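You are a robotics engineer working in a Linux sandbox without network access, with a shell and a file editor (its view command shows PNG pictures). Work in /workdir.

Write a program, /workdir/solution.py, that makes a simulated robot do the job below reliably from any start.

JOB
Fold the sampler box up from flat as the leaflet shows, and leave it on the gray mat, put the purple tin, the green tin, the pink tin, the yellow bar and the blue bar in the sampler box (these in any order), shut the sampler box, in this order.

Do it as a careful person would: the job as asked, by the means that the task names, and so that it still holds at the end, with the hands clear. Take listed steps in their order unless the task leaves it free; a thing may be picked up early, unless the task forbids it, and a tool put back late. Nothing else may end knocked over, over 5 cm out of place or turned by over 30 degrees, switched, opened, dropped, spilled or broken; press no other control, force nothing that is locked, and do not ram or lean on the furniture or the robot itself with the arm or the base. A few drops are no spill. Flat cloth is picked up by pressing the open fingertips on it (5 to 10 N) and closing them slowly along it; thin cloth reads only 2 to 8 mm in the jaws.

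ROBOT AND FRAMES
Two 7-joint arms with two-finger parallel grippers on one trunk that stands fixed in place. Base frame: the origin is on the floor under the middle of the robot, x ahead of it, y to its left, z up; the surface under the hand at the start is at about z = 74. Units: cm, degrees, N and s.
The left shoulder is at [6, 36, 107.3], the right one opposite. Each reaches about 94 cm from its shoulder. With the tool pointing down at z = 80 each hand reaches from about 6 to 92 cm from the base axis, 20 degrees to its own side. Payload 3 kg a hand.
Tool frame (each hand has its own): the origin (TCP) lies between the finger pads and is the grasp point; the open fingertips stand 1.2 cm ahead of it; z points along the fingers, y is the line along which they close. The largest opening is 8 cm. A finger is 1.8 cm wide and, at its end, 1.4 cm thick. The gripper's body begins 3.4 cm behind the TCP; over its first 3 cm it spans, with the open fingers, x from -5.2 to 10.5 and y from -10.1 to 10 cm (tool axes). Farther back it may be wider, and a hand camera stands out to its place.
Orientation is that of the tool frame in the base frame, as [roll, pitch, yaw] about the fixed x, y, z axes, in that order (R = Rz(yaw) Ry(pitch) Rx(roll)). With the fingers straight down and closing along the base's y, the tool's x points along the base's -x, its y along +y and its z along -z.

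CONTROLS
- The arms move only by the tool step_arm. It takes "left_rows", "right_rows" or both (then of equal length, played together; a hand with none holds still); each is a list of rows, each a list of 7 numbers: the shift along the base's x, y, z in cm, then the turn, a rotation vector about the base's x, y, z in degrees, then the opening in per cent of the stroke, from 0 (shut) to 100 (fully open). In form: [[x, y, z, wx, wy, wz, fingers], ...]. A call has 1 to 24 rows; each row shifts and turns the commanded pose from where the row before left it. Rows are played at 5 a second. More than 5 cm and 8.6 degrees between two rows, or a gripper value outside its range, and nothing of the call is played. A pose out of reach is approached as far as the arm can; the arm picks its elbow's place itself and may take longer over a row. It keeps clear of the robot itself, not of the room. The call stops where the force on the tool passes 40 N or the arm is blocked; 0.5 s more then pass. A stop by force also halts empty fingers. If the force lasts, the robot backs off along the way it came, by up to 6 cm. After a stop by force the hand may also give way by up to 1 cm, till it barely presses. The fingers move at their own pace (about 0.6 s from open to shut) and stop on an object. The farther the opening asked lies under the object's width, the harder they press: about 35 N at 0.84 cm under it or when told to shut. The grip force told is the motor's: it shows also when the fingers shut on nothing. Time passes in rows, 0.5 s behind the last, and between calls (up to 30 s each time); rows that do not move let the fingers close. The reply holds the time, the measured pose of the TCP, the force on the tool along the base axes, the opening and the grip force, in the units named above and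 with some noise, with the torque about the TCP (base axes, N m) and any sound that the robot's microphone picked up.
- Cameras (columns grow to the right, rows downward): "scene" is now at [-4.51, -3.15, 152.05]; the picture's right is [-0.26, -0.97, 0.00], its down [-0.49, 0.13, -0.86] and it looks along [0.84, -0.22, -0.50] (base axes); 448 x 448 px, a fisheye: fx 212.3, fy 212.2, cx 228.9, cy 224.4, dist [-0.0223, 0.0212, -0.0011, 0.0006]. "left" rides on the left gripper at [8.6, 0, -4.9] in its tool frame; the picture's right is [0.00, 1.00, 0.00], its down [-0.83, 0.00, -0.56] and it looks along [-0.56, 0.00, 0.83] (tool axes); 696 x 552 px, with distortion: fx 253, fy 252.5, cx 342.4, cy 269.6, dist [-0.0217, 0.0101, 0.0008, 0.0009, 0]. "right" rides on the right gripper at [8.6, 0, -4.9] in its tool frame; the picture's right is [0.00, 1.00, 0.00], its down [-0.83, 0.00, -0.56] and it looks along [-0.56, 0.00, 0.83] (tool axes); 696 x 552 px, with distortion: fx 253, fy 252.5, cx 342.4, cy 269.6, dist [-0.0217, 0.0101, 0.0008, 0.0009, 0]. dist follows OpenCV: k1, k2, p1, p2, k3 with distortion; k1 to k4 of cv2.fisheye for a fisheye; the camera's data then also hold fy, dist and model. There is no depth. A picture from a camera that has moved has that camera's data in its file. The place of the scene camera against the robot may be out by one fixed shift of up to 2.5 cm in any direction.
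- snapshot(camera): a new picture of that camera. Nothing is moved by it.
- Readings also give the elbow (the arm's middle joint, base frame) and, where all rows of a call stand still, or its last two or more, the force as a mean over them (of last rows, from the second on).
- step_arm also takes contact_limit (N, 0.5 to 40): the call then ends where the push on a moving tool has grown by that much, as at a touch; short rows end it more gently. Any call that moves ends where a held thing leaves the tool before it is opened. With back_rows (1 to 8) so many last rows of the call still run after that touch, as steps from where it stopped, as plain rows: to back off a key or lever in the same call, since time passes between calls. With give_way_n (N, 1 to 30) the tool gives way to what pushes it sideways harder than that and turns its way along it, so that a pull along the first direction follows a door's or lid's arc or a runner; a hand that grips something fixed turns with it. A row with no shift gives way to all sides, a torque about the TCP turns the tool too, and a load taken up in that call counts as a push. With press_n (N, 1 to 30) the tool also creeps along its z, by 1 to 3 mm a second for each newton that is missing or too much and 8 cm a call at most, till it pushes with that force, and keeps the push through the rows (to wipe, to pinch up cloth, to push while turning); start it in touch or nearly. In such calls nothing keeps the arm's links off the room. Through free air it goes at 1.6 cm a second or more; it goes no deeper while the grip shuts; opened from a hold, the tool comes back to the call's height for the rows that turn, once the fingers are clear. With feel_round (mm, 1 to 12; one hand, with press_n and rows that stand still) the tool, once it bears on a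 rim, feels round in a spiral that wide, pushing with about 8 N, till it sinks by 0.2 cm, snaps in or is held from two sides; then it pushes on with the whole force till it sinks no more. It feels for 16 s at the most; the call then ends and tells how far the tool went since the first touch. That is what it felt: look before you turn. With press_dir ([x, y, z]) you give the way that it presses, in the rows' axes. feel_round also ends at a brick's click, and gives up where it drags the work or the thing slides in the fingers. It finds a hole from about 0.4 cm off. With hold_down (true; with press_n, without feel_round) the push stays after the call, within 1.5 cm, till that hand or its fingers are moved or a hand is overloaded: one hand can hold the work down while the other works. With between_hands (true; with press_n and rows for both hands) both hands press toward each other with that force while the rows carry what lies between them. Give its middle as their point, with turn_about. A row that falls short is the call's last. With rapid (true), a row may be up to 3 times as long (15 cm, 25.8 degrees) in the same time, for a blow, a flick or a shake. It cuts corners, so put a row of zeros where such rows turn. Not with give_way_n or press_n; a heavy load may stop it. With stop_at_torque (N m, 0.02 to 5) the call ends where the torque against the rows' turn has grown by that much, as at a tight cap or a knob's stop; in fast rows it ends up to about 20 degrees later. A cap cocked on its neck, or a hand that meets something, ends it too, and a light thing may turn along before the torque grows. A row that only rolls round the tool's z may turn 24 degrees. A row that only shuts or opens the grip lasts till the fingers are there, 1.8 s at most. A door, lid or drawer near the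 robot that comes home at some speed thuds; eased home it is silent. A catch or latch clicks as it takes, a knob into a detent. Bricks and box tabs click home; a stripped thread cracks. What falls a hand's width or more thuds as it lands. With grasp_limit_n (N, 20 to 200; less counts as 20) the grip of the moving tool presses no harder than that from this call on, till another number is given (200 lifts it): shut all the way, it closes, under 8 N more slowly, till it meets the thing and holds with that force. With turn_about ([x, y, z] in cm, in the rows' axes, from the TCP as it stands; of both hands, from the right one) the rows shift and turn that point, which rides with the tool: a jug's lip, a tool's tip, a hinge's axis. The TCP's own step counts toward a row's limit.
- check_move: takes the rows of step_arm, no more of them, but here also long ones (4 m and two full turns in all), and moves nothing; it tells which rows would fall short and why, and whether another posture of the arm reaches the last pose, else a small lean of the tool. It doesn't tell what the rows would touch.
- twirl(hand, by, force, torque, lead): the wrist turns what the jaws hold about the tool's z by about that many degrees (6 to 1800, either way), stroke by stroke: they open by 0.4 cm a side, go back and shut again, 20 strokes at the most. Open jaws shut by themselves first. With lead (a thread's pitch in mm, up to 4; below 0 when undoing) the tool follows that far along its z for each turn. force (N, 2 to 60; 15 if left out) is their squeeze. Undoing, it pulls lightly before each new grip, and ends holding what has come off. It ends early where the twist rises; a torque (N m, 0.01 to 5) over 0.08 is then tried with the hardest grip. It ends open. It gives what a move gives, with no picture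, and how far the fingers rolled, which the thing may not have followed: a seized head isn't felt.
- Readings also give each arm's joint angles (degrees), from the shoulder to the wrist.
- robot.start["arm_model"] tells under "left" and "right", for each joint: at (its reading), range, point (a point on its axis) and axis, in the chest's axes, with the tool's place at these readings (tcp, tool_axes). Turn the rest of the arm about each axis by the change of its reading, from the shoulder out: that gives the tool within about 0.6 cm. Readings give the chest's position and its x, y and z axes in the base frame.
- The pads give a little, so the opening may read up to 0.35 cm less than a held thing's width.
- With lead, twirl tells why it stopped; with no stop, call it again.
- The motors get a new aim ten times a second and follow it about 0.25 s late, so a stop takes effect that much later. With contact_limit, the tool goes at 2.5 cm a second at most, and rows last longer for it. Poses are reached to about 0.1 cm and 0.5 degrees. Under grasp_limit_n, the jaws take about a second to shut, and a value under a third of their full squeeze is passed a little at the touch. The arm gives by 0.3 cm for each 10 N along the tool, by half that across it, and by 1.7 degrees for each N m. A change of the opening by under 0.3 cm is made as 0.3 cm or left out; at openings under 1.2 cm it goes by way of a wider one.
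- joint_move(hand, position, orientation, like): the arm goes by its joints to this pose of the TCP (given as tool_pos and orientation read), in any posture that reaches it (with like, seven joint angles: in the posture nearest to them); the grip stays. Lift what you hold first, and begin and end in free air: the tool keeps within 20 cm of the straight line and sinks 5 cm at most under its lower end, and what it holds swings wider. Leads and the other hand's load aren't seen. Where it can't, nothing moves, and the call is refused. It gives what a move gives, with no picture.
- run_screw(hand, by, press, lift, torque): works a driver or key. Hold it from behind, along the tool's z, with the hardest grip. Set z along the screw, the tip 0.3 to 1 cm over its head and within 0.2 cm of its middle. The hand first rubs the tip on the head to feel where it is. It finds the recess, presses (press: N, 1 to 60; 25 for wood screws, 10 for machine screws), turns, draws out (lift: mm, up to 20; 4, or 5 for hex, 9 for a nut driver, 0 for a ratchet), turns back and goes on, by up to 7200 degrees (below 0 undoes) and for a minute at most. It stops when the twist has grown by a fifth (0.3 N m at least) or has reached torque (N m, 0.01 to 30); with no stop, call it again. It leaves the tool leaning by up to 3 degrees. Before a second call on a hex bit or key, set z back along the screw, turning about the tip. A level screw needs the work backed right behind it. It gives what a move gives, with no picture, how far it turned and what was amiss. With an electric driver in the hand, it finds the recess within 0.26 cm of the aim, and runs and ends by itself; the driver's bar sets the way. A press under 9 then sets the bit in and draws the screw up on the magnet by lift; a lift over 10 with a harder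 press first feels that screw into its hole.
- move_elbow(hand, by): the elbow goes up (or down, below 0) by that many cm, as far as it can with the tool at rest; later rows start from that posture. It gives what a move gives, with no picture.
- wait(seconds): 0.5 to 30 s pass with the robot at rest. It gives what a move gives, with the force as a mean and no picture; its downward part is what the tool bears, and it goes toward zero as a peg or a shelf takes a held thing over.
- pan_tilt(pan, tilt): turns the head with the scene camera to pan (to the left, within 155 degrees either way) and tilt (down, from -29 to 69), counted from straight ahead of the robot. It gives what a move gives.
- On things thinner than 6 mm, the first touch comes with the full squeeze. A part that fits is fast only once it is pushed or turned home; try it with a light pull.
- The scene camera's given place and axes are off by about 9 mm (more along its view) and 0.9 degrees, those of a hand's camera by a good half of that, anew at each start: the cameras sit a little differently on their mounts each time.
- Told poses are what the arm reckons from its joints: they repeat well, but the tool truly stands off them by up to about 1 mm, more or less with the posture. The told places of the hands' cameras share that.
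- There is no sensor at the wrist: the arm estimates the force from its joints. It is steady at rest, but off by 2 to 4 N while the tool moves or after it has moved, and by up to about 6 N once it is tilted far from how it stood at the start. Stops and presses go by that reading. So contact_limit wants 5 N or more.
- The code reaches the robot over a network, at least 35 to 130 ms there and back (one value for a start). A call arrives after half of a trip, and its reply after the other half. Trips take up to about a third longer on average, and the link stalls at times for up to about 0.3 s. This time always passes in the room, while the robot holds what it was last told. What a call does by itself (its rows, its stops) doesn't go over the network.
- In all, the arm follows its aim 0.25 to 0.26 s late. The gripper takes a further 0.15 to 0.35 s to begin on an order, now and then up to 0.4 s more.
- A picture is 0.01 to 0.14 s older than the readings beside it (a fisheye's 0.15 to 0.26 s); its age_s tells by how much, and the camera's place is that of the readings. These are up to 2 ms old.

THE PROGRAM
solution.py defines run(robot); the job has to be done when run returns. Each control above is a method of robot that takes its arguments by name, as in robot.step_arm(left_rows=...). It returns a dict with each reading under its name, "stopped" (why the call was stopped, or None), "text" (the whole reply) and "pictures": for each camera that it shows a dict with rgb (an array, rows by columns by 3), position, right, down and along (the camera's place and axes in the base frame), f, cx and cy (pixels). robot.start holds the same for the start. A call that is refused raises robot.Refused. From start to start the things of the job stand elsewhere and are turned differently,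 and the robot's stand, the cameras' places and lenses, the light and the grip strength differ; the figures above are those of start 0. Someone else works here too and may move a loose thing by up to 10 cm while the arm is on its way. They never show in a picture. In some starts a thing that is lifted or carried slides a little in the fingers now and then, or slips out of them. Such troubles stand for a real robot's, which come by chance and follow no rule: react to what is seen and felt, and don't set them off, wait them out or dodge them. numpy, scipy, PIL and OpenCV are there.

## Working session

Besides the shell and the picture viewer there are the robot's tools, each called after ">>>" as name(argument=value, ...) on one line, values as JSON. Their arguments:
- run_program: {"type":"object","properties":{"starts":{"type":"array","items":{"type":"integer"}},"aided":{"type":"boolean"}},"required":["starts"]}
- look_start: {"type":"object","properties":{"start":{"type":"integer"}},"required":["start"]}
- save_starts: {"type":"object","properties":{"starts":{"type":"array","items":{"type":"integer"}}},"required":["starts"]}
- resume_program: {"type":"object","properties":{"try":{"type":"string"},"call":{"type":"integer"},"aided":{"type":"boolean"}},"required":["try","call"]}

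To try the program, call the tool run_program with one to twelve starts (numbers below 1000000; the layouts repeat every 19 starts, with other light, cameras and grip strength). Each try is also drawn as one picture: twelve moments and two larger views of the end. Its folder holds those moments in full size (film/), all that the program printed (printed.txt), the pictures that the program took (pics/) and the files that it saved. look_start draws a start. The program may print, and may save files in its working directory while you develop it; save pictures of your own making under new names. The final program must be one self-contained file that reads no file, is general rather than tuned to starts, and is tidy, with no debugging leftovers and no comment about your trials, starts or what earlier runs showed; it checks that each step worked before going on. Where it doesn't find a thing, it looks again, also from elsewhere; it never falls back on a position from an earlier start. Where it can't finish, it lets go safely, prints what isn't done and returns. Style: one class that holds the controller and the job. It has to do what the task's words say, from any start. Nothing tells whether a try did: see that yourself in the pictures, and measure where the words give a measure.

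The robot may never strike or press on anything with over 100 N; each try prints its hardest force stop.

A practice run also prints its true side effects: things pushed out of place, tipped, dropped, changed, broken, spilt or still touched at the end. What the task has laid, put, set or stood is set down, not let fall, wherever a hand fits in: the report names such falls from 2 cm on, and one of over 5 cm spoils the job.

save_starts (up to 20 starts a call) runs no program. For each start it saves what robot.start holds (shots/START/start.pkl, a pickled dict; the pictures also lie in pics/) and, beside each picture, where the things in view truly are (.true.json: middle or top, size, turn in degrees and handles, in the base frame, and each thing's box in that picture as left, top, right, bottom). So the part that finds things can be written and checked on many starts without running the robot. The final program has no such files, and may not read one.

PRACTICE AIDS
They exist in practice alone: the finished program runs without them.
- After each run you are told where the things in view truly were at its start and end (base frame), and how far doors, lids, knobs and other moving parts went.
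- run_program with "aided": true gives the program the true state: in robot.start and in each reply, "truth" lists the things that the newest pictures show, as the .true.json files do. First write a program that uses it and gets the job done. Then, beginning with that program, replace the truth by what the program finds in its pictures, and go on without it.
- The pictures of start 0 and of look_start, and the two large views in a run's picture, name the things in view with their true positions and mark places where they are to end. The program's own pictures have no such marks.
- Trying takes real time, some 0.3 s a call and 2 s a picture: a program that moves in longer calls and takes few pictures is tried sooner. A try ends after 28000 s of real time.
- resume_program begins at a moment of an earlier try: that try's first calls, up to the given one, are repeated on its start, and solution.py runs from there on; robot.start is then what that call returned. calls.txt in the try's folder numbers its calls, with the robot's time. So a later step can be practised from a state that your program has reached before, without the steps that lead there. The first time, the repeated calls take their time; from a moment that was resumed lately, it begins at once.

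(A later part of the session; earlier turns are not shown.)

```bash
cd /workdir && ls && cat job.py && cat dev.py
```

```text
__pycache__
dev.py
job.py
kin.py
lib.py
pics
runs
shots
solution.py
stages.py
start0
summ.py
summ2.py
viz.py
import numpy as np
from scipy.spatial.transform import Rotation as Rot

HANDS = ('left', 'right')
UP = np.array([0.0, 0.0, 1.0])
TABLE = 74.0
WRIST_MID = {'left': 5.0, 'right': 75.0}
TIP, FINGER = 1.2, 1.4


def turn(axis, degrees):
    return Rot.from_rotvec(np.radians(degrees) * np.asarray(axis, float)).as_matrix()


def heading(degrees):
    return np.array([np.cos(np.radians(degrees)), np.sin(np.radians(degrees)), 0.0])


def sin(degrees):
    return np.sin(np.radians(degrees))


def cos(degrees):
    return np.cos(np.radians(degrees))


def wrap(degrees, about=0.0):
    return (degrees - about + 180.0) % 360.0 - 180.0 + about


class Job:
    def __init__(self, robot):
        self.robot = robot
        self.now = robot.start
        self.jaw = {h: 8.0 for h in HANDS}
        self.origin = np.zeros(3)
        self.axes = np.eye(3)

    # ---------------------------------------------------------------- motion
    def pose(self, hand):
        return (np.array(self.now[hand + '_tool_pos'], float),
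                Rot.from_euler('xyz', self.now[hand + '_orientation'], degrees=True).as_matrix())

    def rows(self, hand, path):
        def split(R):
            yaw = wrap(np.degrees(np.arctan2(-R[0, 1], R[1, 1])), WRIST_MID[hand])
            return yaw, turn(UP, -yaw) @ R
        p, R = self.pose(hand)
        rows = []
        for stop in path:
            p1, R1 = stop.get('p', p), stop.get('R', R)
            p1 = p1 + stop.get('by', 0.0)
            g0, g1 = self.jaw[hand], stop.get('gap', self.jaw[hand])
            (y0, L0), (y1, L1) = split(R), split(R1)
            tilt = Rot.from_matrix(L1 @ L0.T).as_rotvec()
            angle = np.hypot(y1 - y0, np.degrees(np.linalg.norm(tilt)))
            n = int(np.ceil(max(np.linalg.norm(p1 - p) / stop.get('step', 4.0), angle / 8.0, stop.get('rows', 1)) - 1e-6))
            for i in range(1, n + 1):
                Ri = turn(UP, y0 + (y1 - y0) * i / n) @ Rot.from_rotvec(tilt * i / n).as_matrix() @ L0
                gap = g0 + (g1 - g0) * i / n if stop.get('ramp') else g1
                rows.append([*((p1 - p) / n), *Rot.from_matrix(Ri @ R.T).as_rotvec(degrees=True), gap / 8 * 100])
                R = Ri
            p, self.jaw[hand] = p1, g1
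        return rows

    def move(self, left=None, right=None, **options):
        plans = {h: self.rows(h, path) for h, path in zip(HANDS, (left, right)) if path}
        n = max(map(len, plans.values()))
        for rows in plans.values():
            rows += [[0.0] * 6 + rows[-1][6:]] * (n - len(rows))
        for i in range(0, n, 24):
            self.play({h + '_rows': np.array(rows[i:i + 24], float).tolist() for h, rows in plans.items()}, options)
            if self.now['stopped']:
                return False
        return True

    def play(self, rows, options):
        self.now = self.robot.step_arm(**rows, **options)

    def go(self, hand, path, **options):
        return self.move(**{hand: path}, **options)

    def wait(self, seconds):
        self.now = self.robot.wait(seconds=seconds)

    def at(self, point, facing, lean=(0, 0), back=None, **more):
        """A stop with the fingertips at a point of the box's frame."""
        R = turn([-lean[1], lean[0], 0], 1.0) @ turn(UP, facing) @ np.diag([1.0, -1.0, -1.0])
        p = np.asarray(point, float) - TIP * R[:, 2]
        if back is not None:
            p = p - R[:, 1] * np.sign(R[:, 1] @ back[0]) * back[1]
        return dict(p=self.origin + self.axes @ p, R=self.axes @ R, **more)

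    def local(self, hand):
        p, R = self.pose(hand)
        return self.axes.T @ (p + TIP * R[:, 2] - self.origin)

    def press(self, hand, force, rows=4):
        return self.go(hand, [dict(rows=rows)], press_n=force, press_dir=[0, 0, -1], hold_down=True)
import numpy as np
from job import *
SH={'back wall':'BW','left back ear':'LBE','left side':'LS','lid':'LID','left lid wing':'LW','right back ear':'RBE','front wall':'FW','wall top':'WT','left front ear':'LFE','inner wall':'IW','right lid wing':'RW','right side':'RS','right front ear':'RFE','lid flap':'FL'}
def hand_boxes(g):
    return [((-.9,g/2,-.7),(.9,g/2+1.4,1.2)),((-.9,-g/2-1.4,-.7),(.9,-g/2,1.2)),((-1,g/2,-3.4),(1,g/2+2.7,-.7)),((-1,-g/2-2.7,-3.4),(1,-g/2,-.7)),
      ((-2.2,-10.3,-10.5),(2.2,10.3,-3.4)),((-5.2,-1.6,-8.2),(-2,1.6,-4.7)),((2,-2.2,-8.4),(10.7,2.2,-4.6)),((-4.2,-4.2,-30),(4.2,4.2,-10.5))]
def cloud(g):
    P=[]
    for a,b in hand_boxes(g):
        ax=[np.linspace(a[i],b[i],max(2,int((b[i]-a[i])/1.2)+1)) for i in range(3)]
        Q=np.stack(np.meshgrid(*ax),-1).reshape(-1,3); P.append(Q[(np.isclose(Q,a)|np.isclose(Q,b)).any(1)])
    return np.vstack(P)
CL={}
def clear(pa,Ra,ga,pb,Rb,gb):
    k=round(ga); P=CL.setdefault(k,None)
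    if P is None: P=CL[k]=cloud(k)
    Q=(P@Ra.T+pa-pb)@Rb
    return min(np.linalg.norm(np.maximum(0,np.maximum(np.array(a)-Q,Q-np.array(b))),axis=1).min() for a,b in hand_boxes(gb))
class DevMixin:
    quiet=False
    def init_dev(s):
        s.T={}; s.seen=[]; s.upd(s.robot.start); s.ncall=0
        for h in HANDS: s.jaw[h]=min(8.0,round(s.now[h+'_finger_gap'],1))
    def upd(s,r):
        if r.get('truth'): s.seen=[t['name'] for t in r['truth']]
        for t in r.get('truth',[]): s.T[t['name']]=t
    def setbox(s):
        b=s.T['sampler box']; s.origin=np.array([b['centre'][0],b['centre'][1],74.0]); s.axes=turn(UP,b['yaw'])
    def play(s,rows,options):
        S={h:list(s.pose(h))+[s.now[h+'_finger_gap']] for h in HANDS}; m=99
        if np.linalg.norm(S['left'][0]-S['right'][0])<60:
          for i in range(len(next(iter(rows.values())))):
            for h in HANDS:
                if h+'_rows' in rows:
                    r=rows[h+'_rows'][i]; S[h]=[S[h][0]+r[:3],turn(r[3:6],1)@S[h][1],r[6]*.08]
            if np.linalg.norm(S['left'][0]-S['right'][0])<28: m=min(m,clear(*S['left'],*S['right']))
        if m<1.0: print('  !! hand clearance %.1f'%m)
        super().play(rows,options); s.upd(s.now)
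        if s.now['stopped']: print('  STOP',s.now['stopped'])
        for l in s.now['text'].split('\n'):
            if 'sound' in l or 'hear' in l or 'click' in l: print('  SOUND',l)
    def wait(s,t):
        super().wait(t); s.upd(s.now)
    def snap(s,c):
        r=s.robot.snapshot(camera=c); s.upd(r); return r['pictures'][c]
    def st(s,tag='',only=None,hands=HANDS):
        b=s.T['sampler box']; d=s.axes.T@(np.array(b['centre'])-s.origin)
        a=' '.join(f"{SH[n[12:]]}={s.T[n]['now']:.0f}"+('' if n in s.seen else '?') for n in sorted(s.T if only else s.seen) if n[12:] in SH and (SH[n[12:]] in only if only else abs(s.T[n]['now'])>1.5))
        f=lambda h:h[0].upper()+' '+' '.join(f'{v:.1f}' for v in s.local(h))+' F '+' '.join(f'{v:.0f}' for v in s.axes.T@np.array(s.now[h+'_contact_force']))+' g%.1f'%s.now[h+'_finger_gap']
        print(f"{tag} t={s.now['clock']:.0f} box {d[0]:.1f} {d[1]:.1f} {d[2]:.1f} y{wrap(b['yaw'],180):.0f} t{b['tilt']}|",' | '.join(f(h) for h in hands),'|',a)
```

```bash
cd /workdir && cat stages.py && cat solution.py
```

```text
from dev import *
class D(DevMixin,Job):
    def drag(s,to):
        s.go('left',[s.at((0,-2,8),0),s.at((0,-2,1.2),0,step=2),s.at((0,-2,.5),0,step=.4)])
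        for i in range(4):
            b=s.T['sampler box']; d=np.r_[np.array(to)-np.array(b['centre'][:2]),0]; dy=wrap(180-b['yaw'])
            if np.linalg.norm(d)<0.4 and abs(dy)<1.1: break
            p,R=s.pose('left')
            s.go('left',[dict(rows=2),dict(by=d,R=turn(UP,dy)@R,step=1.0,rows=int(max(3,abs(dy)/2.5)))],press_n=8,press_dir=[0,0,-1]); s.st('drag',hands=['left'])
        s.go('left',[dict(by=UP*3,step=1.5)]); s.setbox()
    def lift(s,hand,H,u,L,facing,arc):
        at=lambda r,z,**k: s.at(H+u*r+UP*z,facing,back=(-u,FINGER),**k)
        s.setbox()
        s.go(hand,[at(L+.7,7,gap=0),at(L+.7,2,step=2.5),at(L+.7,.6,step=.7)]); s.st('pre')
        start=[at(L+.6,.12,step=.25),at(L+.1,.12,step=.25),at(L-.6,.12,step=.35)]
        s.go(hand,start+[at(L*cos(a)-.6,.12+L*sin(a),step=k) for a,k in((10,.33),(20,.5),(29,.5))]+[at(L+.6,L*sin(29),step=.9),at(L+.6,.6,step=1)]); s.st('one',hands=[hand])
        s.go(hand,start+[at(r,z,step=.55) for r,z in arc],contact_limit=14); s.st('two',hands=[hand])
    def fold(s,hand,hinge,out,L,facing,end,hold):
        u=heading(out); H=np.array([*hinge,0.0])
        s.lift(hand,H,u,L,facing,[(L*cos(a)-.5,L*sin(a)-.4) for a in (20,32,44,56,68)])
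        arc=lambda a,r=L-1.1,**k: s.at(H+u*(r*cos(a)+.15*sin(a))+UP*(.17+r*sin(a)-.15*cos(a)),facing,back=(-u,FINGER),**k)
        s.go(hand,[arc(a) for a in np.linspace(84,end-6,6)]+[arc(end)]); s.st('end',hands=[hand])
        s.wait(hold); s.st('hold',hands=[hand])
        s.go(hand,[arc(a) for a in np.linspace(end-18,70,5)]+[dict(by=UP*5)]); s.st('rel',hands=[hand])
    def pin(s,hand,y,**other):
        s.move(**{hand:[s.at((0,y,9),0,gap=8),s.at((0,y,1.4),0,step=2.5),s.at((0,y,.6),0,step=.5)]},**other)
        s.press(hand,26)
    def sides(s):
        s.pin('left',-11.5,right=[s.at((16.5,5.5,10),90,gap=0)])
        s.fold('right',(9.13,5.5),0,5.27,90,146,5)
        s.go('left',[dict(by=UP*9,step=2)]); s.setbox()
        s.move(left=[s.at((-16.5,-5.5,10),-90,gap=0)],right=[s.at((0,14,10),0,gap=8)])
        s.pin('right',11.5)
        s.fold('left',(-9.13,-5.5),180,5.27,-90,146,5)
        s.go('right',[dict(by=UP*9,step=2)]); s.setbox(); s.snap('scene'); s.st('sides')
    def clamp(s,hand,side):
        e=1 if hand=='right' else -1
        at=lambda x,z,**k: s.at((side*x,e*5,z),90*e,(0,20*e),**k)
        s.go(hand,[at(9.7,8,gap=4),at(9.7,3,step=1.7)])
        s.go(hand,[at(9.5,3,gap=0,rows=5),at(9.3,3,rows=2)],grasp_limit_n=20); s.st('clamp',hands=[hand]); s.setbox()
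    def unclamp(s,hand):
        s.go(hand,[dict(gap=3,rows=4),dict(by=UP*5.5,step=2)])
    def ear(s,hand,side):
        e=1 if hand=='right' else -1; g=5.0
        at=lambda x,y,z=3.2,**k: s.at((side*x,e*y,z),90*e,(0,12*e),**k)
        arc=lambda a,z=3.2,**k: at(9.13-3.9*sin(a)+.7+g/2,7.27+3.9*cos(a),z,**k)
        s.go(hand,[arc(-38,8,gap=g),arc(-38,step=1.7)]+[arc(a) for a in range(-20,121,14)]); s.st('swept',hands=[hand])
        s.go(hand,[at(9.13-3.4+.7+g/2,3.9,rows=2),at(9.25-.33,3.9,gap=.65,ramp=True,rows=6),dict(rows=5)]); s.st('pinch',hands=[hand])
        s.go(hand,[at(9.13-3.4+.7+g/2,3.9,gap=g,ramp=True,rows=4),arc(120),arc(100),arc(80),arc(65),arc(65,8.5,step=2)]); s.st('ear',hands=[hand])
    def ears(s):
        for side in (1,-1):
            s.move(left=[s.at((side*12,-10,10),-90,(0,-12),gap=5)],right=[s.at((side*10,6,10),90,(0,20),gap=4)])
            s.clamp('right',side); s.ear('left',side); s.unclamp('right')
            s.go('right',[s.at((side*12,10,9),90,(0,12),gap=5)])
            s.clamp('left',side); s.ear('right',side); s.unclamp('left')
        s.snap('scene'); s.snap('left'); s.snap('right'); s.st('ears')
    def front(s):
        s.setbox()
        s.move(left=[dict(by=UP*3),s.at((5,-21,10),0,gap=0)],right=[dict(by=UP*3),s.at((0,7.2,10),90,gap=0),s.at((0,7.2,2.2),90,step=2),s.at((0,7.2,1.3),90,step=.4)])
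        s.press('right',20); s.st('palm'); s.setbox()
        u=heading(-90)
        s.lift('left',np.array([5,-13.1,0]),u,5.7,0,[(10.55*cos(a)-5.54,10.55*sin(a)-.6) for a in (15,30,45,60)])
        at=lambda y,z,g,lean=0,**k: s.at((5,-7.56-y,z),0,(0,-lean),back=(-u,FINGER+g/2),gap=g,ramp=True,**k)
        for w in [at(2.5,8.7,0,step=.7),at(-.5,8.8,3,5,step=.9),at(-3,8.6,6,10,step=.9),at(-4.5,7.5,7,10,step=.7),at(-5.2,5.7,7,10,step=.6),at(-5.0,4.4,6,10,step=.5)]:
            s.go('left',[w]); s.st('f',hands=['left'],only=('FW','WT','IW','LFE','RFE','LS','RS'))
        s.snap('right'); s.snap('left')
import sys
sys.path.insert(0,'/workdir')
from stages import *
def run(robot):
    s=D(robot); s.init_dev(); s.snap('scene'); s.snap('left'); s.setbox()
    O=('FW','WT','IW','LFE','RFE','RS','LS'); X=5.8
    def st(t): s.st(t,hands=['left'],only=O)
    Y=np.array([0,1.,0])
    lead=lambda y,z,g,lean,**k: s.at((X,-7.56-y,z),0,(0,-lean),back=(Y,FINGER+g/2),gap=g,ramp=True,**k)
    trail=lambda y,z,g,lean,**k: s.at((X,-7.56-y,z),0,(0,-lean),back=(-Y,FINGER+g/2),gap=g,ramp=True,**k)
    pads=lambda a,b,z,lean=0,**k: s.at((X,-7.56-(a+b)/2,z),0,(0,-lean),gap=b-a,ramp=True,**k)
    s.go('left',[dict(gap=.7,rows=4)])
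    for w in [lead(2.5,9.1,.7,10,step=.7),lead(-.5,9.3,.7,22,step=.7),lead(-2.6,9.0,.7,35,step=.7)]+[trail(y,z,.7,35,step=.25) for y,z in((-.9,6.7),(-1.35,6.1),(-1.6,5.5),(-1.7,5.0),(-1.6,4.5))]:
        s.go('left',[w]); st('a')
    s.wait(4); st('held')
    for w in [trail(-1.3,6.6,.7,30,step=.5),lead(-3.8,7.4,1.5,10,step=.5),lead(-4.4,6.8,6,10,rows=4),lead(-5.0,5.4,6,10,step=.5),lead(-4.8,4.2,4.5,10,step=.5),pads(-2.4,.3,2.8,8,rows=4),pads(-1.4,.15,2.4,4,rows=4),pads(-.7,.15,2.2,0,rows=4)]:
        s.go('left',[w]); st('b')
    s.go('left',[dict(gap=0,rows=6)],grasp_limit_n=25); st('shut')
    s.go('left',[dict(gap=4,rows=4)]); st('open')
```

View /workdir/start0/pics/000_right.png

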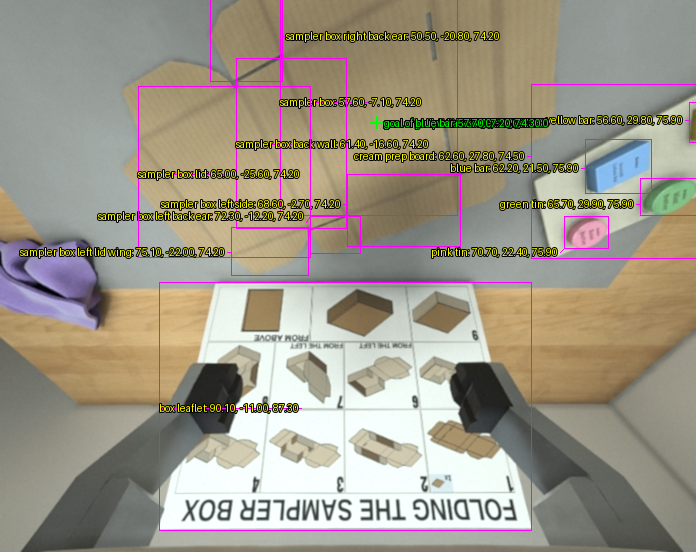

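```bash
cd /workdir && ls runs/031_start8 runs/031_start8/pics runs/031_start8/film pics; cat runs/031_start8/printed.txt; tail -30 runs/031_start8/calls.txt | cut -c1-220; cat viz.py; cat kin.py
```

```text
pics:
bl018.png
bl020.png
bl022.png
leaf002.png
leaf004.png
leaf006.png
leaf009.png
leaf011.png
leaf013.png
leaf015.png
s.png
sheet.png

runs/031_start8:
calls.txt
film
film.png
pics
printed.txt
solution.py

runs/031_start8/film:
00_178s.png
01_189s.png
02_189s.png
03_189s.png
04_189s.png
05_201s.png
06_201s.png
07_212s.png
08_212s.png
09_224s.png
10_224s.png
11_224s.png

runs/031_start8/pics:
115_scene.json
115_scene.png
116_left.json
116_left.png
a t=192 box 0.0 0.0 0.2 y182 t0| L 5.9 -11.8 8.8 F -0 -3 1 g0.6 | FW=55 IW=33 RFE=89 RS=88 WT=13
a t=194 box 0.0 0.0 0.2 y182 t0| L 5.8 -8.6 8.7 F 1 1 0 g0.6 | FW=75 IW=34 RFE=89 RS=88 WT=13
a t=195 box 0.0 0.0 0.2 y182 t0| L 5.8 -6.4 7.9 F -3 -0 2 g0.6 | FW=90 IW=30 RFE=90 RS=88 WT=11
a t=197 box 0.0 0.0 0.2 y182 t0| L 5.8 -6.0 7.8 F -3 -2 -0 g0.6 | FW=90 IW=32 RFE=91 RS=88 WT=14
a t=199 box 0.0 0.0 0.2 y182 t0| L 5.8 -6.0 7.8 F -3 -1 0 g0.6 | FW=90 IW=32 RFE=91 RS=88 WT=13
a t=201 box 0.0 0.0 0.2 y182 t0| L 5.8 -6.0 7.8 F -5 -0 0 g0.6 | FW=90 IW=33 RFE=91 RS=88 WT=14
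a t=204 box 0.0 0.0 0.2 y182 t0| L 5.8 -4.9 6.5 F -1 -10 15 g0.6 | FW=91 IW=24 RFE=106 RS=88 WT=71
  STOP stopped in row 5 (left hand): the force on the tool passed its limit at 44 N (the readings are from after the stop); the commanded pose is now the measured one
a t=205 box 0.0 0.0 0.2 y182 t0| L 5.8 -4.9 6.5 F -1 1 9 g0.6 | FW=91 IW=23 RFE=103 RS=88 WT=72
held t=210 box 0.0 0.0 0.2 y182 t0| L 5.8 -4.8 6.5 F -0 1 9 g0.6 | FW=91 IW=23 RFE=103 RS=88 WT=73
  !! hand clearance 0.8
b t=211 box 0.0 0.0 0.2 y182 t0| L 5.7 -4.8 6.8 F -3 0 5 g0.6 | FW=91 IW=22 RFE=100 RS=88 WT=63
  !! hand clearance 0.0
b t=212 box 0.0 0.0 0.2 y182 t0| L 5.7 -4.8 6.8 F -3 1 5 g0.9 | FW=89 IW=23 RFE=100 RS=88 WT=66
  !! hand clearance 0.8
b t=214 box 0.0 0.0 0.2 y182 t0| L 5.7 -4.9 6.9 F -1 0 10 g2.6 | FW=80 IW=24 RFE=95 RS=88 WT=79
  !! hand clearance 0.4
b t=215 box -0.1 1.4 0.2 y182 t0| L 5.7 -5.3 6.4 F -2 -3 4 g6.0 | FW=39 IW=24 RFE=88 RS=87 WT=91
  !! hand clearance 0.1
b t=216 box -0.0 1.5 0.2 y182 t0| L 5.7 -5.3 6.4 F -2 -2 4 g5.7 | FW=41 IW=23 RFE=88 RS=87 WT=89
  !! hand clearance 0.2
b t=218 box -0.1 2.1 0.2 y183 t0| L 5.7 -5.2 6.3 F -2 0 3 g4.0 | FW=44 IW=24 RFE=88 RS=82 WT=84
  !! hand clearance 0.0
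b t=219 box -0.0 2.4 0.2 y182 t0| L 5.7 -5.4 6.2 F -2 -0 3 g2.5 | FW=40 IW=26 RFE=88 RS=82 WT=84
  !! hand clearance 0.0
b t=220 box -0.1 3.2 0.2 y182 t0| L 5.7 -5.4 6.2 F -2 0 2 g1.4 | FW=27 IW=26 RFE=88 RS=82 WT=85
  !! hand clearance 0.9
shut t=222 box -0.2 3.4 0.2 y182 t1| L 5.7 -5.4 6.1 F -2 1 1 g0.0 | FW=19 IW=29 RFE=88 RS=82 WT=88
  !! hand clearance 0.9
open t=224 box -0.2 3.4 0.2 y182 t0| L 5.7 -5.4 6.2 F -2 0 1 g4.0 | FW=41 IW=26 RFE=88 RS=82 WT=79
75 178.4 s step_arm
76 180.0 s step_arm
77 180.1 s snapshot
78 180.2 s snapshot
79 184.4 s step_arm
80 186.0 s step_arm
81 187.6 s step_arm
82 189.3 s step_arm
83 189.4 s snapshot
84 189.5 s snapshot
85 191.1 s step_arm
86 192.5 s step_arm
87 194.1 s step_arm
88 195.4 s step_arm
89 197.0 s step_arm
90 198.8 s step_arm
91 201.0 s step_arm
92 203.6 s step_arm
93 205.3 s step_arm
94 209.9 s wait
95 211.1 s step_arm
96 212.4 s step_arm
97 213.7 s step_arm
98 215.2 s step_arm
99 216.4 s step_arm
100 217.7 s step_arm
101 219.0 s step_arm
102 219.8 s step_arm
103 222.0 s step_arm
104 223.8 s step_arm
import numpy as np, cv2, json
def load(p):
    c=json.load(open(p[:-4]+'.json')); c['rgb']=cv2.imread(p)[:,:,::-1].copy()
    for k in('position','right','down','along'): c[k]=np.array(c[k],float)
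    return c
def project(c,P):
    P=np.asarray(P,float); d=P-c['position']; x=d@c['right']; y=d@c['down']; z=d@c['along']
    k=c['dist']
    if c['model']=='fisheye':
        r=np.hypot(x,y); t=np.arctan2(r,z); td=t*(1+k[0]*t**2+k[1]*t**4+k[2]*t**6+k[3]*t**8); s=td/np.maximum(r,1e-9)
        return np.stack([c['cx']+c['f']*x*s,c['cy']+c['fy']*y*s],-1)
    z=np.maximum(z,1e-3); x=x/z; y=y/z; r2=np.minimum(x*x+y*y,6); q=1+k[0]*r2+k[1]*r2*r2+k[4]*r2**3
    xd=x*q+2*k[2]*x*y+k[3]*(r2+2*x*x); yd=y*q+k[2]*(r2+2*y*y)+2*k[3]*x*y
    return np.stack([c['cx']+c['f']*xd,c['cy']+c['fy']*yd],-1)
def rect(c,o,ex,ey,xr,yr,ppc):
    xs=np.arange(xr[0],xr[1],1/ppc); ys=np.arange(yr[0],yr[1],1/ppc)
    X,Y=np.meshgrid(xs,ys); P=np.asarray(o)+X[...,None]*np.asarray(ex)+Y[...,None]*np.asarray(ey)
    uv=project(c,P).astype(np.float32)
    return cv2.remap(c['rgb'],uv[...,0],uv[...,1],cv2.INTER_CUBIC)
def save(p,im): cv2.imwrite(p,np.ascontiguousarray(im[:,:,::-1]))
def sheet(paths,out,cols=2,scale=1.0,crop=None):
    ims=[]
    for p in paths:
        im=cv2.imread(p)
        if crop: im=im[crop[1]:crop[3],crop[0]:crop[2]]
        im=cv2.resize(im,None,fx=scale,fy=scale,interpolation=cv2.INTER_CUBIC if scale>1 else cv2.INTER_AREA)
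        cv2.putText(im,p.split('/')[-1][:-4],(3,14),0,0.5,(0,255,255),1); ims.append(im)
    h=max(i.shape[0] for i in ims); w=max(i.shape[1] for i in ims)
    ims=[cv2.copyMakeBorder(i,0,h-i.shape[0],0,w-i.shape[1],0) for i in ims]
    while len(ims)%cols: ims.append(np.zeros_like(ims[0]))
    cv2.imwrite(out,np.vstack([np.hstack(ims[i:i+cols]) for i in range(0,len(ims),cols)]))
import numpy as np, pickle
from scipy.spatial.transform import Rotation as Rot
def rot(a,t):
    K=np.array([[0,-a[2],a[1]],[a[2],0,-a[0]],[-a[1],a[0],0]]); return np.eye(3)+np.sin(t)*K+(1-np.cos(t))*K@K
class Arm:
    def __init__(s,start,h):
        m=start['arm_model'][h]; c=np.array(start['chest position'])
        s.q0=np.array(m['at']); s.rng=np.array(m['range']); s.pt=np.array(m['point'])+c
        s.ax=np.array(m['axis']); s.ax/=np.linalg.norm(s.ax,axis=1)[:,None]; s.tcp=np.array(m['tcp'])+c; s.R0=np.array(m['tool_axes']).T
    def fk(s,q):
        R=np.eye(3); t=np.zeros(3); P=[];A=[]
        for i in range(7):
            p=R@s.pt[i]+t; a=R@s.ax[i]; P.append(p); A.append(a)
            Q=rot(a,np.radians(q[i]-s.q0[i])); R=Q@R; t=Q@(t-p)+p
        return R@s.tcp+t,R@s.R0,np.array(P),np.array(A)
    def ik(s,p,R,q,it=100,mid=0.0):
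        q=np.array(q,float); c=s.rng.mean(1); w=(s.rng[:,1]-s.rng[:,0])/2
        for k in range(it):
            p0,R0,P,A=s.fk(q); e=np.r_[p-p0,20*Rot.from_matrix(R@R0.T).as_rotvec()]
            J=np.vstack([np.cross(A,p0-P).T,20*A.T])
            Ji=J.T@np.linalg.inv(J@J.T+1.0*np.eye(6)); d=Ji@e
            if mid and k<it-10: u=(q-c)/w; d+=(np.eye(7)-np.linalg.pinv(J)@J)@(-mid*u**5/(w/100))
            d*=min(1,0.2/np.abs(d).max()+1e-12); q=np.clip(q+np.degrees(d),s.rng[:,0],s.rng[:,1])
            if not mid and np.linalg.norm(e)<0.02: break
        return q,np.linalg.norm(e)
    def margin(s,q): return np.minimum(q-s.rng[:,0],s.rng[:,1]-q)
START=pickle.load(open('/workdir/shots/0/start.pkl','rb'))
ARM={h:Arm(START,h) for h in('left','right')}
if __name__=='__main__':
    np.set_printoptions(precision=2,suppress=True)
    for h,q in(('left',[22.3, 51.2, 11.5, 93.9, 30.4, 28.7, 86.6]),('right',[16.1, 37.6, 4.4, 73.9, 8.6, 100.7, 19.4])):
        p,R,P,A=ARM[h].fk(q); print(p,Rot.from_matrix(R).as_euler('xyz',degrees=True),P[3],ARM[h].rng.T)
```

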